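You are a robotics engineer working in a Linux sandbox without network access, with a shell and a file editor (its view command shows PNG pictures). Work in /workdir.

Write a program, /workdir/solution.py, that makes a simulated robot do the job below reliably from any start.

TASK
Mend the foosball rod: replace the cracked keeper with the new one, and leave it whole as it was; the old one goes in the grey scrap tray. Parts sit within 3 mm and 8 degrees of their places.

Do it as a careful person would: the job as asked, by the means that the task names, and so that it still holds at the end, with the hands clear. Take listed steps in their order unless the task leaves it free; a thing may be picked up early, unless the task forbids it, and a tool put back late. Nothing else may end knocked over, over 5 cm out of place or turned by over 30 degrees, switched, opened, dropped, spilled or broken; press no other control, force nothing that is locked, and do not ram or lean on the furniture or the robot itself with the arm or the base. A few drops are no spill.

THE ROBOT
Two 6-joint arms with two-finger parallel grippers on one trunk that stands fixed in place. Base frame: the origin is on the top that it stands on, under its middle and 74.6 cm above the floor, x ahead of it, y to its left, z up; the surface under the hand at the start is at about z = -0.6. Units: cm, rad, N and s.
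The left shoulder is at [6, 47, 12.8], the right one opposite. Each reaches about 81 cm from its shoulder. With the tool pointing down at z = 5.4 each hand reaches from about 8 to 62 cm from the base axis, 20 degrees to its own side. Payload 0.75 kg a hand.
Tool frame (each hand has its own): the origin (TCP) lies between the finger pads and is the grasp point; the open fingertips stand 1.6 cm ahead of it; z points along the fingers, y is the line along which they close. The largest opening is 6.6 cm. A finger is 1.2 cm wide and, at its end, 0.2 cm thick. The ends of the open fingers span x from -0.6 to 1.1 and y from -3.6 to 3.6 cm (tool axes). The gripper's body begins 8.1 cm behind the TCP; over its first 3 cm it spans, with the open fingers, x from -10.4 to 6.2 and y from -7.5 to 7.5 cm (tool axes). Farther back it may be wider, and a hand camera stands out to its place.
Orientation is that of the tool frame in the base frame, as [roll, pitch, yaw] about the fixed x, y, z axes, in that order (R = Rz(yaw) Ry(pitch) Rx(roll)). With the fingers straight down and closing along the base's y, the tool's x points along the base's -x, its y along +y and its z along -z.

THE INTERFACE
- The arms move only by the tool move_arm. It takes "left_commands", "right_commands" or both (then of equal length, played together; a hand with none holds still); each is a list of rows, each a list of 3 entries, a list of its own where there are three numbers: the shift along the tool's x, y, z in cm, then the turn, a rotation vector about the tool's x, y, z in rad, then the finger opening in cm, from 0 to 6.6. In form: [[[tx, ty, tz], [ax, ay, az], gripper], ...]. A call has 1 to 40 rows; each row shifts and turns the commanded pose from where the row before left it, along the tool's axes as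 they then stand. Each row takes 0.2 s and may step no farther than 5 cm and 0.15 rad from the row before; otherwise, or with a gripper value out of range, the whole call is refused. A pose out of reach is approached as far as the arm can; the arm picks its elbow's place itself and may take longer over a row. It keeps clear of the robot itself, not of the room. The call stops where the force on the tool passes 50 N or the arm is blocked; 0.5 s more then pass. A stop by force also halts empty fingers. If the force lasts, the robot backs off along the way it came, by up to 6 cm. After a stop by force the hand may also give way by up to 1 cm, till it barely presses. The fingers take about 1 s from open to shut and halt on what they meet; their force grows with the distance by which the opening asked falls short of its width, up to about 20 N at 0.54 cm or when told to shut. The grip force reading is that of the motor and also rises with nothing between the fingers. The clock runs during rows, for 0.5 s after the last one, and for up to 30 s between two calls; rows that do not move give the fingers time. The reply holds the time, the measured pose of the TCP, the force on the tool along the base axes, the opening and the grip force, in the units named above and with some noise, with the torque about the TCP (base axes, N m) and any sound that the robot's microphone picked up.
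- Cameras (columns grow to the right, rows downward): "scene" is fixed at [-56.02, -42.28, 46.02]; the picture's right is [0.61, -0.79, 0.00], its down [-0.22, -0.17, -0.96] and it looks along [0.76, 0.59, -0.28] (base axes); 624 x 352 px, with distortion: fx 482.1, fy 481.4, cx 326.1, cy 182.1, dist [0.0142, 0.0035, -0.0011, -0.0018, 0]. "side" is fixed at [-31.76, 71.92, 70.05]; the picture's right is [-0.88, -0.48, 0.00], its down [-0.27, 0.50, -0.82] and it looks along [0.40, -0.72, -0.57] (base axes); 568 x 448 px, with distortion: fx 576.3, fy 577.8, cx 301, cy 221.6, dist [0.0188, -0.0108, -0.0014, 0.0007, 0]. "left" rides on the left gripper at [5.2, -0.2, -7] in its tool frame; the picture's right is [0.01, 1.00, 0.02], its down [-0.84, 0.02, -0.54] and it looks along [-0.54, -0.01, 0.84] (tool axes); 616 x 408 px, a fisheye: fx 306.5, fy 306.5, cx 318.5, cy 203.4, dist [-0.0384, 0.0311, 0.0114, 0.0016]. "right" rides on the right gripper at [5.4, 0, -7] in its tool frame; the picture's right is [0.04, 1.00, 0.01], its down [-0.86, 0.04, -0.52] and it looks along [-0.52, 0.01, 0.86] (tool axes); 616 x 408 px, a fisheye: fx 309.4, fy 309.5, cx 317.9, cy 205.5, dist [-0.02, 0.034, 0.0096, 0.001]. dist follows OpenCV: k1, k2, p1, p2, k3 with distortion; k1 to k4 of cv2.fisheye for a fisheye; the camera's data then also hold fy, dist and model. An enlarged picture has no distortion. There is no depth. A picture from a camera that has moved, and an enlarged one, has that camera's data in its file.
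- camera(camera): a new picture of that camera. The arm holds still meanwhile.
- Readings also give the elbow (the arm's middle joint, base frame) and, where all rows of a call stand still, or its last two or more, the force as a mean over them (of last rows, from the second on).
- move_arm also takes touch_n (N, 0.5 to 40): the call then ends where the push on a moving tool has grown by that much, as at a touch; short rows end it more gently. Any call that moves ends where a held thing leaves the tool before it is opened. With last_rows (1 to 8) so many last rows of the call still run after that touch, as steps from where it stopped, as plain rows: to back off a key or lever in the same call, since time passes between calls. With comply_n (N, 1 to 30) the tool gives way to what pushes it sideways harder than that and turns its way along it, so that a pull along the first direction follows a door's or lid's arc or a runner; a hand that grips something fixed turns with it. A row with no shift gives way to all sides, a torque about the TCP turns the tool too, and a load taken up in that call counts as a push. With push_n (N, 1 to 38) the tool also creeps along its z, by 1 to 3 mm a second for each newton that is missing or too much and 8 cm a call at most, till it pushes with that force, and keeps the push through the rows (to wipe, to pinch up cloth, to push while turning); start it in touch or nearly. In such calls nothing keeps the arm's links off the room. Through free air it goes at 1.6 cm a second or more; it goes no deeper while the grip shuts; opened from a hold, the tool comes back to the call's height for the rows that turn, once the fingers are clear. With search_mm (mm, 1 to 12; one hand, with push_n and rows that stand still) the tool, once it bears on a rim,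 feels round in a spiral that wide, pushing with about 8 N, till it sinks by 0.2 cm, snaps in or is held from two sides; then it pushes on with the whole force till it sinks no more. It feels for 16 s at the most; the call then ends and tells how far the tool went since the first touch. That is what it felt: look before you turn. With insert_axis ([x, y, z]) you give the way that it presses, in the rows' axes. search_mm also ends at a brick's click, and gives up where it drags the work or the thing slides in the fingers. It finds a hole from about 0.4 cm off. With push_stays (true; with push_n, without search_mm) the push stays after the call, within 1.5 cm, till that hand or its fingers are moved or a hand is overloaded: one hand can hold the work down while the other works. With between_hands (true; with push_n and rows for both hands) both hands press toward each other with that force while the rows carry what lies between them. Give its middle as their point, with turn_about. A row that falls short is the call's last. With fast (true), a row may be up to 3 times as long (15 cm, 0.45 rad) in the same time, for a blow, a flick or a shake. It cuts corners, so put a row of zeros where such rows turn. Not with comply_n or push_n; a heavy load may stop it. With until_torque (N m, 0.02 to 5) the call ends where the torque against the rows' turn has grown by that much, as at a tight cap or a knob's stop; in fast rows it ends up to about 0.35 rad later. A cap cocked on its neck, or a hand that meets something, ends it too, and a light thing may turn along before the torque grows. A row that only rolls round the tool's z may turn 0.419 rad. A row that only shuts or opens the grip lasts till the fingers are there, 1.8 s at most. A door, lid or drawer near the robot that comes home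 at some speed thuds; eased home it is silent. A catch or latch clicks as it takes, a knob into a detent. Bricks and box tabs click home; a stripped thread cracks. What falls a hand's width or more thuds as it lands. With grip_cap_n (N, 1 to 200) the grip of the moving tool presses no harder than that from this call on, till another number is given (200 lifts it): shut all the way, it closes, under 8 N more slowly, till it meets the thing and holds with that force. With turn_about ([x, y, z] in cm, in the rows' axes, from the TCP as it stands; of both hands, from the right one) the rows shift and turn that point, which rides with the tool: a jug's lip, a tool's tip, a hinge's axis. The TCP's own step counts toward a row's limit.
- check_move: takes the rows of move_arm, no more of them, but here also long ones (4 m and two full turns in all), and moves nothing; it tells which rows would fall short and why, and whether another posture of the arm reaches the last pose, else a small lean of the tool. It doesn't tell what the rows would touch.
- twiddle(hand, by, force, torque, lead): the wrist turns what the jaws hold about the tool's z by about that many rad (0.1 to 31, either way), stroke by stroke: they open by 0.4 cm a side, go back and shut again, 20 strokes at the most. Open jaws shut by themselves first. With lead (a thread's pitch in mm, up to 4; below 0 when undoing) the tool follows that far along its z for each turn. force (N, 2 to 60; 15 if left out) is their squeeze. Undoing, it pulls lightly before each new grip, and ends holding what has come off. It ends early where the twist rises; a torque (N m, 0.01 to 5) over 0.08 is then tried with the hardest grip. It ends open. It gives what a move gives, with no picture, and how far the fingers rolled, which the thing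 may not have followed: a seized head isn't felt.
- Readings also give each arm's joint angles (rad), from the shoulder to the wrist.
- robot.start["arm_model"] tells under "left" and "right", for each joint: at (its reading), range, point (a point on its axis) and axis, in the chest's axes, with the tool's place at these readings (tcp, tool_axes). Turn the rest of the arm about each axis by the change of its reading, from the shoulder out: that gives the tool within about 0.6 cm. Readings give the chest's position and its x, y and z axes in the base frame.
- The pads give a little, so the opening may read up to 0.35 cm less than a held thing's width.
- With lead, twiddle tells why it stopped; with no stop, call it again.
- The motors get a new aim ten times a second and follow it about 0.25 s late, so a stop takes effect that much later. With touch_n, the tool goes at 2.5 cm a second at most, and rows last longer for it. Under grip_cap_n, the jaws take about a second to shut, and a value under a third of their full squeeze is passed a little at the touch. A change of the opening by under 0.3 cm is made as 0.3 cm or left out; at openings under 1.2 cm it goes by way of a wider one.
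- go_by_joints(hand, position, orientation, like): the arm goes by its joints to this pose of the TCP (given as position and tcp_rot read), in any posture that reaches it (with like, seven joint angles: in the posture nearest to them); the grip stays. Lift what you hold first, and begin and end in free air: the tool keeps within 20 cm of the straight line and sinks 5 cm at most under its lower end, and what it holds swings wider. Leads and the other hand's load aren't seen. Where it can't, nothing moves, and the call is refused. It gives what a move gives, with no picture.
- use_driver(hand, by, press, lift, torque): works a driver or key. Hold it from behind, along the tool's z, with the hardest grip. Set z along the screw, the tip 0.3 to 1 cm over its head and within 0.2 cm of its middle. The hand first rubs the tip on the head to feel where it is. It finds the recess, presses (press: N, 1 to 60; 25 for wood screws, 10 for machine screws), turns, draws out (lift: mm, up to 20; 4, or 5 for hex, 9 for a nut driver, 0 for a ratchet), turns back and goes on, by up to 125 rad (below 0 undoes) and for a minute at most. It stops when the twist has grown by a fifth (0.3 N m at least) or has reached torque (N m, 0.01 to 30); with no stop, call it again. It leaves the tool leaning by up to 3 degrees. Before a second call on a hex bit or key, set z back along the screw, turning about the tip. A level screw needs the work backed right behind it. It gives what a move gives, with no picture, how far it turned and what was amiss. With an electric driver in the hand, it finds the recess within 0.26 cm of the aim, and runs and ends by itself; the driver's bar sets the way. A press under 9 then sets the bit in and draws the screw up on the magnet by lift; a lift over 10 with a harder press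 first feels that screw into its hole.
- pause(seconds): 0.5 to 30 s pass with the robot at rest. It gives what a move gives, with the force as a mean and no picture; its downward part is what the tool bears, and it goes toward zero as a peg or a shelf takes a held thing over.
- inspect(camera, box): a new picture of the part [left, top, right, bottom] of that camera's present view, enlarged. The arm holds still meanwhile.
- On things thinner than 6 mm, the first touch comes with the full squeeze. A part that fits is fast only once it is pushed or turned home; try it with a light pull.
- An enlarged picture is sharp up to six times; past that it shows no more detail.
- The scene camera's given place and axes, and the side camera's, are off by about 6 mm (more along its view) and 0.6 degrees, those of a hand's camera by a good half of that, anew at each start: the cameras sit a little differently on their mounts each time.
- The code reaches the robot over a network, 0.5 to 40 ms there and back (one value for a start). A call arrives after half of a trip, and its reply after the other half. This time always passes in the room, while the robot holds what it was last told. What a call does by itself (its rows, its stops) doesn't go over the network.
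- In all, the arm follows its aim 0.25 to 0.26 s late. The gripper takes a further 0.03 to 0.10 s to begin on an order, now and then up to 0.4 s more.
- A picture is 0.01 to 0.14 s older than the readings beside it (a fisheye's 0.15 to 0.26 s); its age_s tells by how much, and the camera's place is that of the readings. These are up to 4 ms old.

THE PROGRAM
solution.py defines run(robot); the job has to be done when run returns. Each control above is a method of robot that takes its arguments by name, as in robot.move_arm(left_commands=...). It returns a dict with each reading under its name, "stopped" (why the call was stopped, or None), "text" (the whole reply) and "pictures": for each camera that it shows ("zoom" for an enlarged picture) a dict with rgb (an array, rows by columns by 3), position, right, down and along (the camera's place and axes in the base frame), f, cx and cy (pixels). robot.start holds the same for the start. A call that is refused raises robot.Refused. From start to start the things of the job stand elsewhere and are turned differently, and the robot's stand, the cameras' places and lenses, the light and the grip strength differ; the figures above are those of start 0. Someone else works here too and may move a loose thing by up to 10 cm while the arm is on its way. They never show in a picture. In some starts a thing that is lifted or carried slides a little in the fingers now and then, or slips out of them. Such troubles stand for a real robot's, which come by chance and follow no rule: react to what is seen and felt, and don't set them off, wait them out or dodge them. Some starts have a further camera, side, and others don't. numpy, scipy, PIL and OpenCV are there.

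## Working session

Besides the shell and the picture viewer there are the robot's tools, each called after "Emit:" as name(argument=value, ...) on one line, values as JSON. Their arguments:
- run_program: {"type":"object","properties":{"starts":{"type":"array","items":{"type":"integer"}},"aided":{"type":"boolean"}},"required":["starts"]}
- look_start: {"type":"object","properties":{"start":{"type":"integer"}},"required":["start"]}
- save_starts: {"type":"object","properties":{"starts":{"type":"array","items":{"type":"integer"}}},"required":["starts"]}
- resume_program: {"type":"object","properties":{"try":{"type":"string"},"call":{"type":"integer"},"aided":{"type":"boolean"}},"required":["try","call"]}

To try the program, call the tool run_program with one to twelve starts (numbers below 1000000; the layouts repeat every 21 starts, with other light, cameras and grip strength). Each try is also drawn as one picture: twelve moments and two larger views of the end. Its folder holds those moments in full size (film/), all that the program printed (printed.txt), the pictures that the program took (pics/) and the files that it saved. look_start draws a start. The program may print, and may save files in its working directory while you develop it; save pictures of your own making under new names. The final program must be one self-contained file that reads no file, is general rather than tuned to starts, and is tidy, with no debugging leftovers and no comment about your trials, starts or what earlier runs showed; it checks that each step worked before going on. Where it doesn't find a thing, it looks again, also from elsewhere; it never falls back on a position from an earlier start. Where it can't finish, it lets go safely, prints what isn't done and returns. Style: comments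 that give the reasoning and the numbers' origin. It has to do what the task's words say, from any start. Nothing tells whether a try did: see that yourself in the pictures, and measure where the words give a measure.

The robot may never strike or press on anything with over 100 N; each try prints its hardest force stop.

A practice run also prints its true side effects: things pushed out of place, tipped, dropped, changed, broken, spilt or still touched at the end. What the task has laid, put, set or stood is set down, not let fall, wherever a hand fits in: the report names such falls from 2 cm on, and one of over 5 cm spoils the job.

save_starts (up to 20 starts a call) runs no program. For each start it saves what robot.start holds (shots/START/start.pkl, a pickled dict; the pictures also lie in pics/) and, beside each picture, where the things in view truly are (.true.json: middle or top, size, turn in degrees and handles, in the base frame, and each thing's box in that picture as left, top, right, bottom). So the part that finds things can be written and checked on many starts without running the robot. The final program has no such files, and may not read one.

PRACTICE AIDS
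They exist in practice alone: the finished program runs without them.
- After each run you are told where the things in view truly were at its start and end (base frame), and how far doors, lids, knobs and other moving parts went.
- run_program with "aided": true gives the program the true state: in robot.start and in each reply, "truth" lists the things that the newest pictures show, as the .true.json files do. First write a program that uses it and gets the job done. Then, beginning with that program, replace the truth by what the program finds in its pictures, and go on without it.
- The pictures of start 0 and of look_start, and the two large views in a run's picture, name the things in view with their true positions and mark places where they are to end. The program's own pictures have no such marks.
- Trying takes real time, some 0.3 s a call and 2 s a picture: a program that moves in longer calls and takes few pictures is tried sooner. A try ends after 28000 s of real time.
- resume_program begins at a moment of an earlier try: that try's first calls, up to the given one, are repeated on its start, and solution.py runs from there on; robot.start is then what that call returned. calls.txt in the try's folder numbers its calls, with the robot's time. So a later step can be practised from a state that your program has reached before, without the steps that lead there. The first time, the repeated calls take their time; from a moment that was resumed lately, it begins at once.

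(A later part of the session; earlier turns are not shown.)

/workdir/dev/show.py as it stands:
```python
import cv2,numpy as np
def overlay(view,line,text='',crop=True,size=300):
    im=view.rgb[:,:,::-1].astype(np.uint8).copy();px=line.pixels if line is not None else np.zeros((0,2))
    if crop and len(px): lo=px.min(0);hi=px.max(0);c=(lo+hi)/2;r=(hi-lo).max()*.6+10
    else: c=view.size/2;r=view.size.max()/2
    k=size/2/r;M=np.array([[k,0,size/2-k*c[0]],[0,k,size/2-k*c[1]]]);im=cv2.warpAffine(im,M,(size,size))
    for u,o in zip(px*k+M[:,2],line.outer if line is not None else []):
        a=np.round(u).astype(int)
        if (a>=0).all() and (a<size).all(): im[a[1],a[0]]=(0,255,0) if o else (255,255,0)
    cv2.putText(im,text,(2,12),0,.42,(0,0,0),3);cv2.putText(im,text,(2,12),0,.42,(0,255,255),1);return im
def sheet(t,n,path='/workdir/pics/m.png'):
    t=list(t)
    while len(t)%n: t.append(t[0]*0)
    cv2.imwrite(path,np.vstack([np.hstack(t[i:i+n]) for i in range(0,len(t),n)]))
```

```bash
cd /workdir && sed -n 331,640p src/g_*.py; cat dev/hook.py dev/inject.py tools/scen.py tools/ed.py tools/lg.sh
```

```text
        arm.settle(tool, 0.2)
        self.set_down(arm, tool[2, 3] - 0.4)

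    def shift_aside(self, arm, name):
        """Takes a loose part and puts it down in a free place, the right way up."""
        places = self.free_places(arm, name)
        grasps, merits = self.reachable(arm, name, PARTS[name].holds)
        there = [arm.merit(shift(0.4 * Z) @ combined(places, PARTS[name].alike, grasp), [name],
                           self.width(name, grasp) + 1.5).max() for grasp in grasps]
        if not len(grasps) or np.minimum(merits, there).max() < 0.02:
            raise Setback(f"the {TITLES[name]} can't be taken where it lies")
        self.take(arm, name, grasps[np.minimum(merits, there).argmax()])
        self.lift(arm)
        self.park(arm, places)

    # Taking the rod apart

    def make_room(self, arm, name):
        """Moves any loose part that stands in the way of this one."""
        for other in PARTS:
            if other == name or not self.aside(other) or self.scrapped(other):
                continue
            if self.stayed(other, self.cameras(self.right)) is False:
                self.find(other, self.cameras(self.right))
            merit = max(self.best_grasp(arm, name, (), False)[1], 0)
            if merit < 0.4 and merit < 0.7 * self.best_grasp(arm, name, [other], False)[1]:
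                self.shift_aside(self.right, other)
                self.retire(self.right)

    def take_mounted(self, arm, name, stroke=np.inf):
        grasp, merit = self.best_grasp(arm, name, stroke=stroke)
        if merit < 0:
            raise Setback(f"the {TITLES[name]} can't be taken where it is")
        self.take(arm, name, grasp)

    def take_off(self, arm, name):
        """Draws a part off the rod, or the pin out of it, and keeps it in the hand."""
        part = PARTS[name]
        self.make_room(arm, name)
        self.take_mounted(arm, name)
        if name == "pin":  # without it the keeper is free to slide and swing
            self.eyes.landmarks = ["stand"]
        for limit in PULL, 15:  # a second, light pull makes up for what the fingers slid
            arm.slide(part.seat[:3, 0], part.stroke + 0.5 - self.misfit(name)[0], limit)
            self.check_hold(arm, self.cameras(arm))
            if not self.mounted(name, -0.2):
                return self.lift(arm)
        raise Setback(f"the {TITLES[name]} didn't come off")

    def put_by(self, arm, name):
        places = self.free_places(arm, name)
        if not arm.held:
            self.take_off(arm, name)
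        self.park(arm, places)

    # Putting it together

    def fetch(self, arm, name):
        """Picks a part up, after moving and turning it if no grasp suits otherwise."""
        self.retire(arm)
        self.locate(name, self.cameras(arm))
        self.make_room(arm, name)
        grasp, merit = self.best_grasp(arm, name)
        if merit < 0.05:
            near = len(self.reachable(arm, name, PARTS[name].holds)[0])
            self.shift_aside(arm if near else self.right, name)
            raise Setback(f"the {TITLES[name]} had to be moved first")
        self.take(arm, name, grasp)
        self.lift(arm)

    def thread(self, arm, name):
        """Lines the held part up in front of its stroke, and slides it in till it bites."""
        part, way, grasp = PARTS[name], PARTS[name].seat[:3, 0], self.world.place(arm.hand, name)
        merits = self.seat_merits(arm, name, [grasp])[0]
        if merits.max() < -0.5:  # the hand's outline is generous by that much
            self.park(arm, self.free_places(arm, name))
            raise Setback(f"the {TITLES[name]} needs a better grip")
        mouth = shift(part.stroke * way) @ part.seat @ part.alike[merits.argmax()]
        self.carry(arm, shift(part.run_up * way + 3 * Z) @ mouth)
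        for attempt in range(4):
            # The tapers catch 2 mm of error. After two misses the aim is varied by 1.5.
            aim = shift(np.cross(way, RANDOM.normal(0, 0.15 * (attempt > 1), 3))) @ mouth
            # Steps all in one direction, each corrected by a look: no joint has to
            # turn round through its slack just before the mouth.
            for gap in np.arange(part.run_up, -0.4, -0.3):
                for _ in range(3 if gap > 0.2 else 1):
                    arm.line(shift(gap * way) @ aim @ self.world.place(arm.hand, name))
                    self.check_hold(arm, self.cameras(arm) if 0.2 < gap < 0.4 else [arm.hand])
                    if length(offset(aim, self.at(name))[1:3]) < 0.15 + gap / 6:
                        break
            # Till it is seen to have entered, the push stays too light to shift it in the fingers.
            for limit in 20, 34:
                self.press(arm, name, self.misfit(name)[0] - part.stroke + part.bite + 0.2, limit)
                self.check_hold(arm, [arm.hand])
                if self.mounted(name, part.bite):
                    return
                if not self.mounted(name, 0.7):
                    break
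            arm.slide(way, part.stroke + 0.5 - self.misfit(name)[0], 22)
            self.check_hold(arm, self.cameras(arm))
        raise Setback(f"the {TITLES[name]} doesn't go in")

    def press(self, arm, name, distance, limit=PRESS):
        """Pushes a part toward its seat, and listens for it to snap in."""
        arm.slide(-PARTS[name].seat[:3, 0], distance, limit, "snap")
        if "snap" in arm.heard:
            self.pressed.add(name)

    def press_with_tips(self, arm, name):
        """Presses on the end of the pin or the bumper with shut fingers, which can't
        slip. False if there is no room for that."""
        part, way = PARTS[name], PARTS[name].seat[:3, 0]
        tips = shift((part.shape.corners[:, 0].max() + 0.9) * X)  # their edge stays 3 mm off
        poses = grasps(tips @ turns(X, range(0, 360, 20)), 1.2)
        merits = arm.merit(self.at(name) @ poses[:, None] @ shift(np.outer((0, -4), Z)), (), 0)
        if merits.min(1).max() < 0.02:
            return False
        best = poses[(merits.min(1).clip(max=0.5) * (1.5 - poses[:, 0, 2])).argmax()]
        arm.travel(self.at(name) @ best @ shift(-4 * Z))
        self.eyes.look(name, [arm.hand])
        arm.grip(0)
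        arm.settle(self.at(name) @ best, 0.15)
        self.press(arm, name, self.misfit(name)[0] + 1)
        arm.line(arm.tool @ shift(-5 * Z))
        arm.grip(4)
        self.world.put(name, "stand", part.seat @ spin(self.misfit(name)[3] * X),
                       spread(0.1 + 0.4 * np.abs(way), 0.05), part.shape)
        if self.eyes.look(name, self.cameras(arm)):
            self.pressed.add(name)  # with the full force; whether it is home is now seen
        return True

    def put_on(self, arm, name):
        if arm.held or not self.mounted(name):
            if not arm.held:
                self.fetch(arm, name)
            self.thread(arm, name)
        elif name == "new" or not self.press_with_tips(arm, name):
            self.take_mounted(arm, name, self.misfit(name)[0])
        if arm.held:
            if name == "new":  # it only rests against the collar
                self.press(arm, name, self.misfit(name)[0] + 0.3, 28)
                self.pressed.add(name)
            elif name not in self.pressed:
                self.press(arm, name, self.misfit(name)[0] + 0.4)
            self.check_hold(arm, [arm.hand])
            self.let_go(arm)
        if not self.seated(name):
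            raise Setback(f"the {TITLES[name]} isn't home")
        if name not in self.eyes.landmarks:
            self.eyes.landmarks.append(name)

    # Clearing up

    def plan_laying(self, arm, name, grasp):
        """How best to lay a keeper in the tray. The hand can't tilt far enough to hold
        it level there, so its foot is set down first and it swings down in the fingers.
        Returns the merit, and the keeper's and the tool's poses during that swing."""
        tray, by_faces = self.at("tray"), abs(grasp[1, 1]) > 0.7
        tray = shift((*tray[:2, 3], TABLE)) @ spin(np.arctan2(tray[1, 0], tray[0, 0]) * Z)
        # The floor is 0.4 cm thick, and the keeper's middle lies 2.1 cm below its bore.
        flat = (shift((2.1, 0, 0.4 + (1.8 if by_faces else 1.4))) @ spin(90 * DEG * Y)
                @ spin((0 if by_faces else 90) * DEG * Z))
        foot, plans = np.array([-6.55, 0, 0.9]), []
        # Askew by 24 degrees it still fits; that and a lean get the forearm past the post.
        for turn, askew, lean, alike, swing in itertools.product(
                (0, 180), range(-24, 25, 12), range(-20, 21, 10), PARTS[name].alike,
                range(0, 61, 12)):
            # The foot's upper edge, 2.4 cm high, leans out as the keeper rises. It lands so
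            # much farther in that 1.3 cm stay free to the wall, and stays there, since
            # sliding it would drag the tray.
            landing = foot + (max(2.4 * np.sin(swing * DEG) - 0.45, 0), 0, 2 * abs(lean) * DEG)
            arc = (tray @ spin((turn + askew) * DEG * Z) @ shift(landing) @ spin(lean * DEG * X)
                   @ turns(Y, np.linspace(-swing, 0, 13)) @ shift(-foot) @ flat @ alike)
            pads = apply(arc @ grasp, PADS)[:, 0]
            plans.append((1 - 0.005 * (swing + abs(askew) + abs(lean)), arc,
                          shift(pads - pads[0]) @ arc[0] @ grasp))
        ease, arcs, tools = map(np.array, zip(*plans))
        stations = shift(np.outer((HOVER, 0, 0), Z)) @ tools[:, [0, 0, -1]]
        merits = arm.merit(stations, [name], self.width(name, grasp) + 1.2)
        merits = ease * merits.min(1).clip(max=0.9)
        return merits.max(), arcs[merits.argmax()], tools[merits.argmax()]

    def scrap(self, arm, name):
        self.locate("tray", self.cameras(self.left))
        if self.scrapped(name):
            return
        if not arm.held:
            self.fetch(arm, name)
        for _ in range(4):
            merit, arc, tools = self.plan_laying(arm, name, self.world.place(arm.hand, name))
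            if merit < 0:
                self.park(arm, self.free_places(arm, name))
                raise Setback(f"the {TITLES[name]} needs a better grip")
            miss = offset(shift(HOVER * Z) @ arc[0], self.at(name))
            if length(miss[:3]) < 2 and length(miss[3:]) < 0.3:
                break
            self.carry(arm, shift(HOVER * Z) @ arc[0])
            self.locate("tray", [*HANDS] + self.world.fixed)
        else:
            raise Setback("the tray doesn't stay in its place")
        arm.settle(shift((HOVER - 0.5) * Z) @ tools[0], 0.5)
        arm.settle(tools[0], 0.5)
        arm.play(arm.posture(tools, arm.angles))
        reached = np.abs(tools[:, 2, 3] - arm.tool[2, 3]).argmin()
        self.world.frames[name].local = inv(tools[reached]) @ arc[reached]
        self.set_down(arm, tools[-1, 2, 3])

    def check(self):
        """With the hands clear, measures every part afresh against the stand."""
        for arm in self.arms:
            self.retire(arm)
        self.eyes.landmarks = ["stand"]
        for name in filter(self.known, PARTS):
            if self.remeasure(name, spread(1, 0.3), [*HANDS] + self.world.fixed) is False:
                self.world.frames[name].shape = None
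        self.locate("tray", ["left"] + self.world.fixed)

    # When something goes wrong

    def recover(self, arm):
        """Takes a hand out of the work. What is on the rod or has slipped is let go."""
        arm.relax()
        if arm.held and (arm.gap < 1.2 or self.mounted(arm.held, PARTS[arm.held].bite)):
            self.let_go(arm)
        elif arm.held and self.mounted(arm.held):
            arm.slide(PARTS[arm.held].seat[:3, 0], PARTS[arm.held].bite + 0.3, PULL)
        elif not arm.held and arm.tool[2, 3] < 6:
            arm.line(arm.tool @ shift(-6 * Z))
        # Perhaps a picture has misled the arm's calibration, so it is trusted less.
        self.world.loosen(arm.hand + " arm", spread(0.006, 0.01))
        if not arm.held:
            self.retire(arm)

    def attempt(self, action, *arguments):
        try:
            action(*arguments)
            return True
        except (Setback, self.eyes.robot.Refused) as trouble:
            print(f"Setback: {trouble}.")
            return False

    def unload(self, arm):
        """Frees a hand that has no further use for what it holds."""
        def park():
            self.park(arm, self.free_places(arm, arm.held))
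        for _ in range(2):
            if arm.held and not self.attempt(park):
                self.attempt(self.recover, arm)
        if arm.held:
            self.attempt(arm.slide, -Z, arm.tool[2, 3] - TABLE, 9)
            self.attempt(self.let_go, arm)

    def achieve(self, aim, action, arm, name):
        """Tries one step, with the other hand out of the way, until its aim is met.
        A part that has got lost is sought first."""
        def step():
            self.retire(self.left if arm is self.right else self.right)
            if not self.known(name):
                self.find(name, self.cameras(arm))
            if not aim(name):
                action(arm, name)
        for _ in range(7):
            if not aim(name) and not self.attempt(step):
                self.attempt(self.recover, arm)
        return aim(name)

    def mend(self):
        left, right = self.arms
        if not (any(self.attempt(self.survey) for _ in range(3))
                and self.achieve(self.aside, self.put_by, right, "bumper")
                and self.achieve(self.off, self.take_off, left, "pin")
                and self.achieve(self.off, self.take_off, right, "old")):
            return
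        # If the right hand can't get to the tray, the left one does it when it is free.
        self.achieve(self.stowed, self.scrap, right, "old")
        self.unload(right)
        for _ in range(2):  # what the check finds amiss gets a second round
            whole = all(self.achieve(self.seated, self.put_on, arm, name)  # in the leaflet's order
                        for arm, name in ((right, "new"), (left, "pin"), (right, "bumper")))
            self.unload(left)
            self.unload(right)
            self.achieve(self.scrapped, self.scrap, left, "old")
            if not whole or self.attempt(self.check) and not self.undone():
                return

    def undone(self):
        return ([] if self.scrapped("old") else ["the cracked keeper isn't in the scrap tray"]) + [
            f"the {TITLES[name]} isn't home on the rod"
            for name in ("new", "pin", "bumper") if not self.seated(name)]


def run(robot):
    job = Job(robot)
    job.mend()
    for arm in job.arms:
        job.unload(arm)
        job.attempt(job.retire, arm)
    print(f"Not done: {'; '.join(job.undone())}." if job.undone() else "The rod is mended.")
# ---- development hooks ----
import sys as _sys,pickle as _pk,time as _time,traceback as _tb
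_sys.path.insert(0,'/workdir/dev')
from show import overlay as _overlay
np.set_printoptions(precision=2,suppress=True,linewidth=220)
_L=open('log.txt','w');_T=[];_N=[0];_G={};_R=[]
def LOG(*a): print(*a,file=_L,flush=True)
_match=match
def match(world,view,names):
    f=_match(world,view,names)
    if f:
        t=f"#{len(_T)} {view.eye[:2]} "+' '.join(f'{k}{v*100:.0f}' for k,v in f.shares.items())+f' c{f.colour*100:.0f}'
        d=offset(world.place(names[0],view.eye),world.between(view.eye,names[0],f.change)[0])
        LOG('      ',t,'n',f.line.outer.sum(),'d',d[:3],(d[3:]/DEG).round(1),'s',round(world.doubt(names[0],view.eye)[:3].max(),2))
        _T.append(cv2.imencode('.jpg',_overlay(view,f.line,t),[1,92])[1])
    return f
def _stack(): return '>'.join(f.name for f in _tb.extract_stack()[:-2] if f.filename==_stack.__code__.co_filename and f.name not in('run','send','play','<lambda>','<genexpr>','<listcomp>','attempt','mend','achieve','g','view','look','line','bear'))
class _Robot:
    def __init__(s,r): s.r=r;s.start=r.start;s.Refused=r.Refused
    def __getattr__(s,k):
        def call(**a):
            _N[0]+=1;o=getattr(s.r,k)(**a)
            _R.append((k,a,{**o,'pictures':{c:{x:y for x,y in p.items() if x!='rgb'} for c,p in o['pictures'].items()}}))
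            if k=='move_arm':
                h='left' if 'left_commands' in a else 'right';w=_G.get('w');q=np.array(o[h+'_joint angles'])[JOINTS]
                T=inv(w.place('stand'))@w.chains[h].tool(w.chains[h].solve(read_tool(o,h),q)+w.offsets[h]);F=np.array(o.get(h+'_mean force',o[h+'_wrist_force']))@w.place('stand')[:3,:3]
                x=[l for l in o['text'].split('\n') if not l.startswith(('left_','right_','clock','chest','left joints','right joints','stops so'))]
                LOG(_N[0],f"t{o['clock']:.0f}",h[0],_stack(),len(a[h+'_commands']),'p',T[:3,3],'F',F.round(0),'g',o[h+'_finger_gap'],o[h+'_grip_force'],*x)
            elif k=='inspect':
                _G['truth']={t['name']:t for t in o.get('truth',[]) if 'centre' in t}
                LOG(_N[0],'pic',a['camera'],_stack())
            return o
        return call
_init=World.__init__
def _i(s,start): _init(s,start);_G['w']=s
World.__init__=_i
_print=print
def print(*a,**k):
    _print(*a,**k)
    if not k: LOG('!!',_N[0],*a)
for _n in ('check_hold','let_go','stayed','find'):
    def _w(f,_n=_n):
        def g(s,a,*k):
            n=a if isinstance(a,str) else a.held
            try: return f(s,a,*k)
            finally:
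                w=s.world;p=w.frames[n].parent
                LOG('   =>',_n,n,(s.misfit(n) if n in PARTS else offset(pose(),s.at(n)))/np.repeat([1,DEG],3),*(('hand',w.place(n,p)[:3,3],'x',w.place(n,p)[:3,0]) if p in HANDS else ()))
        return g
    setattr(Job,_n,_w(getattr(Job,_n)))
_run=run
def run(robot):
    t=_time.process_time()
    try: _run(_Robot(robot))
    finally:
        _pk.dump(_T,open('tiles.pkl','wb'));_pk.dump((robot.start,_R),open('replies.pkl','wb'));LOG('cpu',_time.process_time()-t)
# ---- fault injection: the scenario is chosen by the layout ----
_S=_pk.load(open('/workdir/dev/scen.pkl','rb'));_run2=run
def run(robot):
    k=min(_S,key=lambda k:length(np.array(k)-np.r_[robot.start['left_position'],robot.start['right_position']]));print('SCENARIO',_S[k])
    for s in _S[k]: globals()['_sc_'+s[0]](*s[1:])
    _run2(robot)
def _wrap(cls,n,fn):
    f=getattr(cls,n);setattr(cls,n,lambda s,*a,**k:fn(f,s,*a,**k))
def _sc_noside():
    def g(f,s,start): f(s,start);s.fixed=['scene']
    _wrap(World,'__init__',g)
def _sc_move(name,dx,dy):
    """the belief is shifted, as if the thing had been moved the other way"""
    c=[0]
    def once(s):
        if not c[0]: c[0]=1;fr=s.world.frames[name];fr.local=shift((dx,dy,0))@fr.local@spin(0.3*Z);print('MOVED',name)
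    def g(f,s,arm,n,*a):
        if n==name: once(s)
        return f(s,arm,n,*a)
    def h(f,s,arm,*a):
        if name=='tray' and arm.held: once(s)
        return f(s,arm,*a)
    _wrap(Job,'take',g);_wrap(Job,'plan_laying',h)
def _sc_nolay():
    _wrap(Job,'plan_laying',lambda f,s,arm,*a:(-1,None,None) if arm is s.right else f(s,arm,*a))
def _sc_drop(name,nth,share):
    """opens the fingers for a moment in the nth travel with this part"""
    c=[0]
    def g(f,s,path):
        if s.held==name and _tb.extract_stack()[-3].name=='travel':
            c[0]+=1
            if c[0]==nth:
                i=max(int(len(path)*share),1);f(s,path[:i]);s.grip(s.gap+1);s.grip(0);print('DROPPED',name,s.tool[:3,3].round());return f(s,path[i:]) if len(path)>i else True
        return f(s,path)
    _wrap(Arm,'play',g)
# scen.py "{start:[(scenario,args...)]}"
import sys,pickle,glob
S={}
for n,v in eval(sys.argv[1]).items():
    s=pickle.load(open(f'/workdir/shots/{n}/start.pkl','rb'));S[tuple(s['left_position'])+tuple(s['right_position'])]=v
pickle.dump(S,open('/workdir/dev/scen.pkl','wb'))
def sub(f,a,b,n=1):
    f='/workdir/'+f;s=open(f).read();assert s.count(a)>=1,(f,a);assert n==0 or s.count(a)==n,(f,a,s.count(a));open(f,'w').write(s.replace(a,b))
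def cut(f,a,b,new):
    f='/workdir/'+f;s=open(f).read();i=s.index(a);j=s.index(b,i) if b else len(s);open(f,'w').write(s[:i]+new+s[j:])
#!/bin/bash
# lg.sh RUN from to [all]
awk -v a=$2 -v b=$3 '/^[0-9]/{n=$1} n>=a&&n<=b' /workdir/runs/$1/log.txt | { if [ -z "$4" ]; then grep -v "pic \|  #"; else cat; fi; } | sed -E 's/ +/ /g; s/\[ /[/g; s/ \]/]/g; s/\. / /g; s/\.\]/]/g; s/[a-z_]+>([a-z_]+>[a-z_]+)/\1/; s/[a-z_]+>([a-z_]+>[a-z_]+)/\1/' | cut -c1-${W:-150}
```

```bash
cd /workdir && ls runs | tail -15; grep -n '^!!' runs/026_start31/log.txt runs/026_start27/log.txt
```

```text
023_start222
024_start200
025_start200
026_start21
026_start23
026_start24
026_start25
026_start26
026_start27
026_start28
026_start29
026_start30
026_start31
026_start33
026_start42
runs/026_start31/log.txt:1:!! 0 SCENARIO [('noside',)]
runs/026_start31/log.txt:242:!! 89 Setback: there is no place to put the bumper down.
runs/026_start31/log.txt:472:!! 204 Setback: the cracked keeper can't be taken where it lies.
runs/026_start31/log.txt:503:!! 215 Setback: the cracked keeper can't be taken where it lies.
runs/026_start31/log.txt:534:!! 226 Setback: the cracked keeper can't be taken where it lies.
runs/026_start31/log.txt:565:!! 237 Setback: the cracked keeper can't be taken where it lies.
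runs/026_start31/log.txt:596:!! 248 Setback: the cracked keeper can't be taken where it lies.
runs/026_start31/log.txt:627:!! 259 Setback: the cracked keeper can't be taken where it lies.
runs/026_start31/log.txt:822:!! 365 Setback: row 1 steps farther than a row can; nothing moved.
runs/026_start31/log.txt:1096:!! 485 The rod is mended.
runs/026_start27/log.txt:1:!! 0 SCENARIO [('drop', 'bumper', 2, 0.8)]
runs/026_start27/log.txt:746:!! 328 DROPPED bumper [17.  0.  4.]
runs/026_start27/log.txt:749:!! 329 Setback: the bumper slipped out of the fingers.
runs/026_start27/log.txt:1072:!! 475 Setback: the bumper doesn't go in.
runs/026_start27/log.txt:1291:!! 580 Setback: the bumper doesn't go in.
runs/026_start27/log.txt:1513:!! 688 Setback: the bumper doesn't go in.
runs/026_start27/log.txt:1745:!! 802 Setback: the bumper doesn't go in.
runs/026_start27/log.txt:1966:!! 909 Setback: the bumper doesn't go in.
runs/026_start27/log.txt:2171:!! 1019 Setback: the bumper doesn't go in.
runs/026_start27/log.txt:2208:!! 1042 Not done: the bumper isn't home on the rod.
```

```bash
cd /workdir && W=170 tools/lg.sh 026_start31 40 100; echo; W=190 tools/lg.sh 026_start31 345 372
```

```text
40 t37 r take_off>make_room>shift_aside>take>grip 5 p [20.09 6.35 14.62] F [-6 3 4] g 4.4 0.0
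41 t42 r take_off>make_room>shift_aside>take>travel 21 p [19.43 4.68 5.43] F [-1 -0 4] g 4.4 0.0
 => stayed new [18.91 1.2 -1.36 -0.19 -0.06 80.78]
 => stayed new [18.91 1.21 -1.35 -0.13 -0.1 80.79]
45 t44 r take_off>make_room>shift_aside>take>settle 9 p [19.18 3.15 2.33] F [0 1 4] g 4.4 0.0
 => stayed new [18.92 1.23 -1.32 -0.08 -0.12 80.74]
47 t47 r take_off>make_room>shift_aside>take>settle 9 p [18.91 1.4 -0.65] F [0 1 4] g 4.4 0.0
 => stayed new [18.91 1.29 -1.32 -0.14 -0.05 80.66]
49 t49 r take_off>make_room>shift_aside>take>grip 5 p [18.89 1.28 -0.66] F [-0 1 4] g 2.73 31.9
 => check_hold new [18.93 1.29 -1.3 -0.28 -0.05 80.67] hand [0.32 0 0.54] x [-0.87 0 0.5]
51 t52 r take_off>make_room>shift_aside>lift 9 p [18.98 1.23 2.06] F [-1 -0 -6] g 2.73 31.7
 => check_hold new [19.01 1.21 1.44 -0.96 -0.3 81] hand [0.32 0 0.54] x [-0.87 0 0.5]
53 t55 r take_off>make_room>shift_aside>park>carry>travel 15 p [21.91 -8.93 2.35] F [-6 2 -1] g 2.73 32.2
 => check_hold new [21.82 -9.02 1.73 0.15 -0.12 89.74] hand [0.32 -0 0.55] x [-0.87 0 0.5]
56 t58 r take_off>make_room>shift_aside>park>settle 8 p [21.96 -8.96 -0.15] F [-0 -0 4] g 2.73 31.5
57 t59 r take_off>make_room>shift_aside>park>set_down>slide 5 p [21.9 -8.98 -0.47] F [-0 1 4] g 2.73 31.9
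58 t61 r take_off>make_room>shift_aside>park>set_down>slide 5 p [21.84 -8.98 -0.73] F [0 1 7] g 2.73 32.2
59 t62 r take_off>make_room>shift_aside>park>set_down>slide 5 p [21.66 -9.07 -0.78] F [3 2 17] g 2.73 31.8
60 t64 r take_off>make_room>shift_aside>park>set_down>slide>relax 7 p [21.65 -9.08 -0.77] F [3 0 5] g 2.73 31.6
61 t66 r take_off>make_room>shift_aside>park>set_down>let_go>grip 5 p [21.61 -9.08 -0.75] F [1 -1 4] g 4.24 0.2
62 t69 r take_off>make_room>shift_aside>park>set_down>let_go 14 p [21.72 -5.6 5.08] F [-2 -1 -5] g 4.24 0.0
 => let_go new [21.62 -9.12 -1.37 -0.18 -0.05 89.7]
65 t75 r take_off>make_room>retire>travel 24 p [19.81 5.7 14.95] F [5 -2 -5] g 4.24 0.1
66 t77 r take_off>take_mounted>take>grip 5 p [19.82 5.72 14.95] F [4 -1 -3] g 4.75 0.0
67 t80 r take_off>take_mounted>take>travel 12 p [13.66 -0.02 7.46] F [0 1 4] g 4.75 0.0
 => stayed new [21.63 -9.13 -1.36 -0.2 -0.07 89.77]
72 t83 r take_off>take_mounted>take>settle 9 p [13.05 0.04 3.99] F [-0 0 4] g 4.75 0.1
74 t86 r take_off>take_mounted>take>settle 9 p [12.45 0.04 0.53] F [-0 0 4] g 4.75 0.1
76 t88 r take_off>take_mounted>take>grip 5 p [12.47 0.02 0.46] F [-0 1 6] g 3.02 32.4
 => check_hold bumper [0.03 0 0.03 0.77 -0.53 -0.04] hand [0.24 -0.01 0.41] x [0.98 -0 -0.18]
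78 t89 r take_off>slide 5 p [12.47 0.01 0.43] F [-13 -1 1] g 3.02 31.7
79 t92 r take_off>slide 9 p [12.49 0.01 0.42] F [-17 -0 -0] g 3.02 32.1
80 t94 r take_off>slide 9 p [13.23 0.03 0.14] F [-11 0 2] g 2.97 31.6 heard: pop
81 t95 r take_off>slide 5 p [13.73 0.03 0.04] F [-8 -1 3] g 2.94 31.7
82 t97 r take_off>slide 5 p [14.06 0.01 -0.06] F [-8 -0 2] g 2.94 32.2
83 t98 r take_off>slide 5 p [14.45 0.03 -0.32] F [-8 -0 -0] g 2.86 31.5
84 t100 r take_off>slide 5 p [14.8 0.04 -0.52] F [-8 0 -0] g 2.86 32.5
85 t102 r take_off>slide 5 p [15.11 0.04 -0.68] F [-8 0 0] g 2.86 31.5
86 t103 r take_off>slide>relax 7 p [15.06 0.05 -0.72] F [-6 0 1] g 2.86 32.1
 => check_hold bumper [2.54 0.01 -0.74 0.96 7.58 -0.37] hand [0.04 -0.01 0.02] x [1 -0 -0.04]
89 t106 r take_off>lift 9 p [15.2 0.03 2.02] F [-1 0 -6] g 2.86 32.0
!! 89 Setback: there is no place to put the bumper down.
90 t108 r recover>relax 7 p [15.19 0.03 2.02] F [-3 -0 -2] g 2.86 31.5
 => check_hold bumper [2.64 0.01 2.03 1.12 7.69 -0.57] hand [0.05 -0.01 -0.01] x [1 -0 -0.03]
94 t113 r park>carry>travel 15 p [21.66 1.43 -5.21] F [-0 -1 4] g 2.86 32.3
 => check_hold bumper [9.19 1.39 -5.21 0.03 0.82 -0.32] hand [0.05 -0.01 0] x [1 0 -0.03]
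97 t115 r park>settle 8 p [21.95 1.58 -8.08] F [-0 -0 5] g 2.86 32.0
98 t117 r park>set_down>slide 5 p [22.02 1.61 -8.33] F [0 -0 6] g 2.86 31.9
99 t118 r park>set_down>slide 5 p [22 1.61 -8.35] F [4 -2 32] g 2.86 32.0
100 t120 r park>set_down>slide>relax 7 p [22 1.6 -8.34] F [4 -1 11] g 2.86 32.2

345 t411 l thread>press>slide 5 p [-0.4 -4.27 0.67] F [-9 -2 -1] g 1.65 32.2
346 t412 l thread>press>slide 5 p [-0.38 -4.22 0.72] F [-8 -3 -2] g 1.65 31.4
347 t414 l thread>press>slide 9 p [-0.42 -3.76 0.73] F [-7 -5 -2] g 1.65 32.6
348 t416 l thread>press>slide 5 p [-0.44 -3.48 0.8] F [-8 -6 -3] g 1.65 32.2
349 t418 l thread>press>slide 5 p [-0.41 -3.18 0.82] F [-9 -6 -3] g 1.65 31.6
350 t420 l thread>press>slide>relax 7 p [-0.41 -3.17 0.83] F [-3 -1 -1] g 1.65 32.0
 => check_hold pin [0.68 -0.13 0.21 0.07 -3.56 -1.48] hand [-0.1 0.01 0.66] x [0.98 -0 -0.18]
352 t421 l press>slide 5 p [-0.4 -3.18 0.83] F [-9 -3 -2] g 1.65 31.9
353 t424 l press>slide 9 p [-0.36 -3.13 0.84] F [-5 -8 -1] g 1.65 31.9
354 t426 l press>slide 9 p [-0.34 -3.02 0.84] F [-3 -11 1] g 1.65 31.6
355 t428 l press>slide 9 p [-0.35 -2.89 0.81] F [-4 -16 -1] g 1.65 32.3
356 t430 l press>slide 5 p [-0.36 -2.85 0.81] F [-6 -17 -3] g 1.65 32.0
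357 t432 l press>slide 9 p [-0.42 -2.17 0.85] F [-6 -18 -5] g 1.65 32.0
358 t434 l press>slide 5 p [-0.42 -2.16 0.86] F [-7 -20 -3] g 1.65 32.0
359 t436 l press>slide 9 p [-0.41 -2.16 0.85] F [-0 -22 -1] g 1.65 31.6
360 t438 l press>slide 9 p [-0.41 -2.16 0.85] F [-6 -28 -4] g 1.65 32.0
361 t440 l press>slide 9 p [-0.4 -2.16 0.85] F [-2 -29 -2] g 1.65 32.6
362 t443 l press>slide 9 p [-0.39 -2.16 0.84] F [-3 -31 -3] g 1.65 33.0
363 t444 l press>slide 9 p [-0.43 -2.16 0.87] F [1 1 -1] g 1.65 32.1 stopped in row 4 (left hand): the arm was blocked (hand on something outside); the commanded pose is now the measured one
364 t445 l press>slide 9 p [-0.43 -2.17 0.87] F [-0 1 -0] g 1.65 32.3 stopped in row 5 (left hand): the arm was blocked (hand on something outside); the commanded pose is now the measured on
!! 365 Setback: row 1 steps farther than a row can; nothing moved.
366 t447 l recover>relax 7 p [-0.43 -2.17 0.87] F [0 -1 -1] g 1.65 32.6
367 t449 l let_go>grip 5 p [-0.36 -2.27 0.87] F [-1 -2 0] g 3.54 0.0
368 t452 l recover>let_go 14 p [-3.2 -2.73 6.55] F [0 1 -5] g 3.54 0.0
 => let_go pin [0.15 0 0.04 0.43 -0.54 -0.41]
371 t460 l retire>travel 34 p [-38.53 3.87 15.02] F [4 5 2] g 3.54 0.1
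372 t468 l press_with_tips>travel 35 p [-0.16 -5.56 4.1] F [-13 -0 -3] g 3.54 0.1
```

```bash
cd /workdir && W=170 tools/lg.sh 026_start27 326 385 all | head -120
```

```text
326 t427 r thread>carry>travel 16 p [16.95 0.21 4.49] F [7 -2 -2] g 3.08 25.4
327 t429 r thread>carry>travel>grip 5 p [16.84 0.09 4.46] F [7 -2 -2] g 4.08 0.0 heard: thud
328 t432 r thread>carry>travel>grip 5 p [16.81 0.05 4.46] F [6 -3 -1] g 0.0 15.9
!! 328 DROPPED bumper [17 0 4]
329 t434 r thread>carry>travel 7 p [15.56 -0.04 3.36] F [7 -2 -1] g 0.0 15.7
 => check_hold bumper [3.18 -0.03 2.97 -0.22 -0.32 -0] hand [0.18 -0.02 0.4] x [1 -0 0]
!! 329 Setback: the bumper slipped out of the fingers.
330 t435 r recover>relax 7 p [15.5 -0 3.37] F [1 0 0] g 0.0 15.4
331 t437 r let_go>grip 5 p [15.46 -0.04 3.39] F [3 -1 -1] g 3.49 0.1
332 t441 r recover>let_go 14 p [15.34 0 10.27] F [0 0 -5] g 3.49 0.1
333 pic right recover>let_go
 #355 ri stand88 new56 pin85 c69 n 171 d [-0 0.01 0.01] [-0 0 0] s 0.06
 #356 ri stand91 pin83 c63 n 120 d [-0.01 -0.01 0.02] [-0 0 0] s 0.06
 #357 ri bumper32 c18 n 136 d [0.61 0.7 0.4] [-0.3 2 1.3] s 0.25
334 pic scene recover>let_go
 #358 sc new32 pin100 c67 n 103 d [0 -0 0] [-0 -0 -0] s 0.03
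 #359 sc pin100 c70 n 40 d [0 0 0] [-0 0 -0] s 0.03
 #360 sc bumper6 c1 n 125 d [0.21 0.06 -0.05] [-0.1 -1.1 2.1] s 0.25
335 pic side recover>let_go
 #361 si new49 c83 n 29 d [-0 -0 0] [-0 0 0] s 0.02
 #362 si bumper1 c1 n 111 d [0.02 -0.04 0] [-0.1 -0.9 0.9] s 0.25
336 pic right recover>let_go
 #363 ri stand91 new44 pin83 c69 n 171 d [0 -0 -0] [-0 0 -0] s 0.04
 #364 ri stand91 pin83 c62 n 120 d [-0 -0 0] [-0 0 -0] s 0.04
 #365 ri bumper14 c26 n 135 d [1.23 0.57 -0.38] [-0.6 4.7 -3] s 0.65
337 pic scene recover>let_go
 #366 sc stand67 new34 pin100 c74 n 144 d [0 -0 0] [-0 0 0] s 0.03
 #367 sc stand67 pin100 c77 n 69 d [-0 0 -0] [-0 0 0] s 0.03
 #368 sc bumper21 c1 n 118 d [-1.95 -1.31 0.72] [-0.6 -3.6 -7.6] s 0.65
338 pic side recover>let_go
 #369 si new48 c83 n 29 d [-0 -0 0] [-0 0 0] s 0.02
 #370 si bumper9 c1 n 112 d [0.29 0.38 1.07] [-0.4 -1.5 -2.3] s 0.65
 => let_go bumper [3.12 0.01 2.97 0.05 -0.08 0.06]
339 t445 r retire>travel 11 p [24.2 -1.18 14.41] F [-6 2 3] g 3.49 0.1
340 pic right find>find
 #371 ri stand89 new70 pin78 c69 n 138 d [0.07 0.06 0.03] [-0 -0 0.1] s 0.52
341 pic right find>find
 #372 ri bumper37 c88 n 104 d [-0.31 0.18 -0.17] [-2.6 -1.2 0.4] s 1.01
342 pic right find>find
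 #373 ri bumper75 c95 n 40 d [-1.06 -0.31 -0] [-0 0.1 -1.1] s 1.01
343 pic right find>find
 #374 ri bumper55 c67 n 58 d [0.26 -0.19 0.03] [-0 0 -2] s 1.01
344 pic right find>find
 #375 ri bumper88 c75 n 24 d [-0.33 -0.3 -0.02] [0 -0.3 10.8] s 1.01
345 pic right find>find
346 pic scene find>find
 #376 sc stand92 new68 pin100 c82 n 148 d [0 -0 0] [-0 0 0] s 0.03
347 pic scene find>find
 #377 sc bumper91 c88 n 84 d [-0.28 0.39 0.16] [-0 0.3 -2.3] s 1.0
348 pic scene find>find
 #378 sc bumper31 c83 n 101 d [-0.99 -0.11 0.04] [0 -0.1 5.8] s 1.0
349 pic scene find>find
 #379 sc bumper23 c73 n 102 d [-3.11 -0.53 0.26] [-0 -0 6.2] s 1.0
350 pic scene find>find
 #380 sc bumper46 c61 n 78 d [-0.65 0.72 -0.05] [0 -0.2 -20.3] s 1.0
351 pic scene find>find
 #381 sc bumper33 c79 n 115 d [-0.2 -0 -1.54] [8.3 0.2 -0.1] s 1.0
 => find bumper [3.45 -0.77 -8.26 -0.45 -0.05 177.73]
352 pic right fetch>locate>stayed
 #382 ri stand87 new68 pin77 c68 n 137 d [0.01 0 0.01] [-0.1 0 -0] s 0.13
 #383 ri bumper91 c96 n 78 d [0.07 -0.03 0.01] [-0 0.2 -0.1] s 0.34
353 pic scene fetch>locate>stayed
 #384 sc bumper92 c87 n 87 d [-0.07 0.02 -0] [-0 0 0] s 0.15
354 pic side fetch>locate>stayed
 #385 si new35 pin96 c74 n 125 d [-0 -0 0] [-0 0 0] s 0.02
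 #386 si pin96 c61 n 51 d [0 0 -0] [-0 -0 -0] s 0.02
 #387 si bumper83 c93 n 113 d [0.11 -0.13 -0.18] [-0 0.2 -0.2] s 0.08
 => stayed bumper [3.33 -0.63 -8.44 -0.01 45.73 171.36]
355 t449 r fetch>take>grip 5 p [24.25 -1.26 14.39] F [-6 2 3] g 4.8 0.1
356 t453 r fetch>take>travel 17 p [17.04 -0.84 -1] F [-1 1 4] g 4.8 0.1
357 pic right fetch>take>stayed
 #388 ri stand81 new44 pin92 c51 n 176 d [-0 -0.2 0.01] [0.1 -0 0.2] s 0.11
 #389 ri stand77 pin91 c42 n 107 d [-0.01 -0.21 0.01] [0.1 -0 0.2] s 0.11
 #390 ri bumper84 c92 n 107 d [0.02 0.02 0.05] [-0 0.1 0.2] s 0.31
358 pic scene fetch>take>stayed
 #391 sc bumper89 c90 n 82 d [-0.06 -0.01 0.01] [-0 -0 0] s 0.06
359 pic side fetch>take>stayed
 #392 si new34 pin100 c74 n 135 d [0 -0 0] [-0 -0 -0] s 0.02
 #393 si pin100 c62 n 52 d [0 0 -0] [-0 -0 -0] s 0.02
 #394 si bumper85 c93 n 111 d [0.02 -0.02 -0.02] [-0.1 0 -0.2] s 0.03
 => stayed bumper [3.33 -0.63 -8.43 -0.18 45.56 171.47]
360 pic right fetch>take>stayed
 #395 ri stand78 new48 pin93 c55 n 177 d [0 0 -0] [-0 0 0] s 0.03
 #396 ri stand78 pin93 c45 n 106 d [0 -0 -0] [0 0 0] s 0.03
 #397 ri bumper88 c93 n 107 d [-0.01 0 0.03] [0 0.1 0.1] s 0.3
 => stayed bumper [3.33 -0.64 -8.42 -0.29 45.61 171.59]
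361 t456 r fetch>take>settle 9 p [16.49 -0.46 -4.39] F [-1 1 4] g 4.8 0.1
362 pic right fetch>take>stayed
 #398 ri stand77 new28 pin91 c43 n 138 d [0 -0.03 -0.01] [-0 0 0.1] s 0.05
 #399 ri stand79 pin91 c34 n 82 d [-0 -0.03 -0] [0 0 0.1] s 0.05
 #400 ri bumper87 c89 n 116 d [-0.03 0.01 0.04] [-0 0 0.2] s 0.3
 => stayed bumper [3.36 -0.65 -8.4 -0.39 45.63 171.75]
363 t459 r fetch>take>settle 9 p [15.71 -0.77 -7.86] F [-1 1 4] g 4.8 0.0
364 pic right fetch>take>stayed
 #401 ri stand88 new30 c52 n 104 d [0.01 0.02 0] [-0 0 0] s 0.05
 #402 ri stand88 c59 n 46 d [0 0 0.01] [0 0 -0] s 0.05
 #403 ri bumper84 c93 n 108 d [-0.01 -0.02 0.02] [-0 0.1 0.1] s 0.3
 => stayed bumper [3.37 -0.64 -8.39 0.36 88.53 154.16]
365 t461 r fetch>take>grip 5 p [15.72 -0.78 -7.9] F [1 1 4] g 3.08 24.2
366 pic right fetch>take>check_hold>remeasure
 #404 ri stand84 new22 c52 n 102 d [0.01 -0.01 0] [-0 0 0.1] s 0.05
 #405 ri stand84 c59 n 46 d [-0 -0.02 0.01] [0 0 0] s 0.05
 #406 ri bumper69 c87 n 111 d [-0.04 0.11 0.03] [-0 1.8 1.3] s 0.14
 => check_hold bumper [3.39 -0.8 -8.33 0.16 170.98 46.43] hand [0.31 -0.03 0.39] x [-0.98 0.02 0.21]
367 t464 r fetch>lift 9 p [15.78 -0.83 -5.23] F [0 -0 -7] g 3.08 24.7
368 pic right thread>carry>check_hold>remeasure
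 #407 ri stand93 new37 pin94 c46 n 125 d [0.01 -0.01 -0.02] [0 -0 0] s 0.05
 #408 ri stand93 pin100 c41 n 63 d [0 -0.01 -0.01] [0 -0 0] s 0.05
 #409 ri bumper75 c83 n 111 d [-0 -0 0.02] [0.1 1.4 0.3] s 0.1
 => check_hold bumper [3.48 -0.81 -5.64 0.19 175.3 0.05] hand [0.3 -0.03 0.37] x [-0.97 0.03 0.23]
369 t471 r thread>carry>travel 31 p [18.3 -0.15 2.31] F [6 -4 -2] g 3.08 24.9
370 t477 r thread>carry>travel 30 p [15.97 0.39 3.35] F [7 -4 -1] g 3.08 25.0
371 pic right thread>carry>check_hold>remeasure
 #410 ri bumper70 c86 n 109 d [-0 -0 0.02] [0 1.1 0.2] s 0.1
372 pic scene thread>carry>check_hold>remeasure
 #411 sc new19 c31 n 29 d [0 -0 0] [-0 -0 -0] s 0.03
 #412 sc bumper79 c95 n 86 d [0.1 0.02 -0.05] [0.1 -0.9 -0.1] s 0.07
373 pic side thread>carry>check_hold>remeasure
 #413 si new41 c83 n 28 d [-0 -0 0] [-0 0 0] s 0.02
 #414 si bumper65 c96 n 81 d [0.07 -0.13 0.03] [-0 -0.3 -0] s 0.06
```

```bash
cd /workdir && python3 tools/tiles.py 026_start27 377 383 387 390 400 412 414 409; cat tools/tiles.py | head -20; cat tools/pics.py
```

```text
import sys,pickle,cv2,glob;sys.path.insert(0,'/workdir/dev')
from show import sheet
T=pickle.load(open(glob.glob(f'/workdir/runs/{sys.argv[1]}')[0]+'/tiles.pkl','rb'))
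t=[cv2.imdecode(T[int(i)],1) for i in sys.argv[2:]];sheet(t,min(4,len(t)))
import sys,cv2,glob,numpy as np,os;sys.path.insert(0,'/workdir/dev')
from show import sheet
if os.path.exists('/workdir/pics/m.png'): os.remove('/workdir/pics/m.png')
S=int(sys.argv[2]);t=[];D=f'/workdir/runs/{sys.argv[1]}'
calls=[l.split()[0] for l in open(D+'/calls.txt') if l.split()[3:4] in(['inspect'],['camera'])];files=sorted([f for f in glob.glob(D+'/pics/*.png') if '/000_' not in f],key=lambda f:int(os.path.basename(f).split('_')[0]))
for n in sys.argv[3:]:
    im=cv2.imread(files[calls.index(n)]);k=S/max(im.shape);im=cv2.resize(im,None,fx=k,fy=k,interpolation=cv2.INTER_AREA)
    o=np.zeros((S,S,3),np.uint8);o[:im.shape[0],:im.shape[1]]=im[:S,:S];cv2.putText(o,n,(2,12),0,.45,(0,255,255),1);t.append(o)
sheet(t,min(len(t),1240//S))
```

View /workdir/pics/m.png

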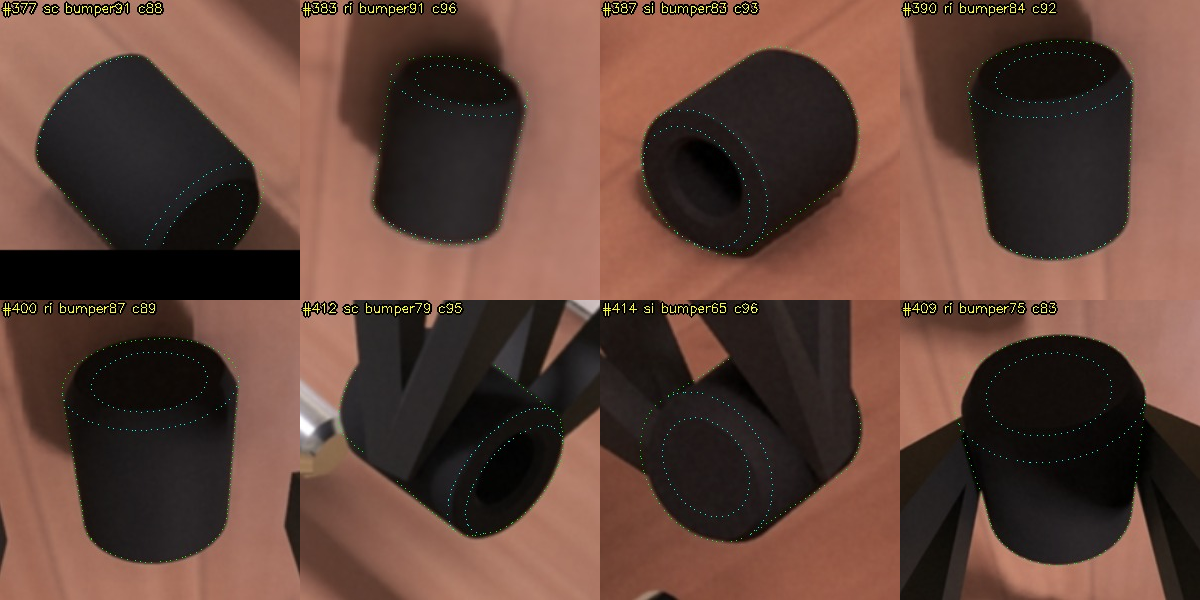

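```bash
cd /workdir && cat dev/z9.py; ls dev tools
```

```text
import sys
from replay import replay
import plan
g=replay(sys.argv[1],int(sys.argv[2]));globals().update({k:v for k,v in g.items() if not k.startswith('_') and k not in('run','print')});w=job.world;L,R=job.arms
def why(arm,T,gap):
    q=arm.posture(T[None]);o=[f'lee{arm.chain.leeway(q)[0]:.2f}']
    if arm.chain.leeway(q)[0]<0: return o[0]
    B=set(w.bodies());t=arm.clearance(q,B,gap,fine=True)[0];o.append(f'table/guard{t:.1f}')
    for b in B:
        c=arm.clearance(q,B-{b},gap,fine=True)[0]
        if c<min(1.5,t): o.append(f'{b}{c:.1f}')
    return ' '.join(o)
d=plan.d
exec(sys.argv[3])
dev:
__pycache__
armerr.py
crop.py
dims.json
dims.py
drift.py
exp1.py
exp2.py
exp3.py
exp4.py
fit1.py
fitf.py
fitf2.py
gripview.py
hook.py
inject.py
kin0.py
offs0.pkl
offs1.pkl
plan.py
plot.py
replay.py
scen.pkl
show.py
sol.py
t1.py
t2.py
t3.py
t4.py
tq.py
tq2.py
tq3.py
views15.pkl
x1.py
x2.py
x3.py
x4.py
x5.py
x6.py
x7.py
y1.py
y2.py
y3.py
y4.py
y5.py
z1.py
z10.py
z11.py
z12.py
z13.py
z14.py
z2.py
z3.py
z4.py
z5.py
z6.py
z7.py
z8.py
z9.py

tools:
build.py
ed.py
lg.sh
mont.py
pics.py
res.py
scen.py
slides.py
summ.py
tiles.py
```

```bash
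cd /workdir && cat dev/replay.py; cat dev/z14.py | head -30
```

```text
"""replay(run, upto) -> namespace of the program, job, with the state just after call `upto`"""
import pickle,glob,os,cv2,sys,numpy as np
class Stop(BaseException): pass
def replay(run,upto,own=True):
    D=f'/workdir/runs/{run}';start,R=pickle.load(open(D+'/replies.pkl','rb'))
    files=iter(sorted([f for f in glob.glob(D+'/pics/*.png') if '/000_' not in f],key=lambda f:int(os.path.basename(f).split('_')[0])))
    class Rb:
        Refused=type('Refused',(Exception,),{});n=0
        def __getattr__(s,k):
            def call(**a):
                if s.n>=min(upto,len(R)): raise Stop
                kk,aa,o=R[s.n];s.n+=1
                if kk!=k: print('diverged at',s.n);raise Stop
                o={**o,'pictures':{c:{**p,'rgb':cv2.imread(next(files))[:,:,::-1].copy()} for c,p in o['pictures'].items()}}
                return o
            return call
    r=Rb();r.start=start;os.makedirs('/tmp/rp',exist_ok=True);os.chdir('/tmp/rp');g={'__name__':'sol'}
    exec(compile(open(D+'/solution.py' if own else '/workdir/solution.py').read(),'solution.py','exec'),g)
    init=g['Job'].__init__
    def i(s,robot): init(s,robot);g['job']=s
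    g['Job'].__init__=i;vi=g['View'].__init__
    def v(s,*a): vi(s,*a);g['last_view']=s
    g['View'].__init__=v
    try: g['run'](r)
    except Stop: pass
    except g['Setback'] as e: print('setback',e)
    os.chdir('/workdir');g.pop('__name__');return g
from plan import *
O=pickle.load(open('offs0.pkl','rb'))+pickle.load(open('offs1.pkl','rb'))
def smax(job,arm,G,s0=0):
    ss=np.arange(s0,3.7,.15);w=job.world;T=shift(-np.outer(ss,Y))[None]@(PARTS['pin'].seat@G)[:,None]
    ok=(T[:,0,2,2]<-.3);G=G[ok];T=T[ok];q=arm.posture(T[:,0]);ok=arm.chain.leeway(q)>.06;G=G[ok];T=T[ok];q=q[ok]
    ok=arm.clearance(q,['pin'],3.0,fine=True)>0.1;G=G[ok];T=T[ok]
    if not len(G): return 0,None
    q=arm.posture(T);P=apply(arm.chain.tool(np.nan_to_num(q)),hand_shape(1.7).skin);c=np.min([x.distance(P).min(-1) for x in POST.solids],0)
    n=(np.minimum.accumulate(c,1)>0).sum(1);return ss[n.max()-1],T[n.argmax(),0]
def gr(x,dep): return grasps(shift(x*X)@turns(X,np.arange(22.5,360,45)),dep)
for n in map(int,sys.argv[1:]):
    job=fake(n);S=job.world.place('stand');r=[]
    for D,off,E in O:
        job.world.offsets=off;job.world.frames['stand'].local=E@S
        r.append([smax(job,job.left,gr(.2,.95))[0],smax(job,job.left,gr(0.1,1.25))[0],smax(job,job.left,gr(-.3,1.1),0.8)[0],smax(job,job.right,gr(.2,.95))[0]])
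    r=np.array(r);print(n,'dist',length(S[:2,3]).round(1),'h',S[2,3])
    i=np.argsort(r[:,0])[:12]
    for k,name in enumerate(('now','shallow','2stage','right')): print('  ',name,r[i,k].round(1))
```

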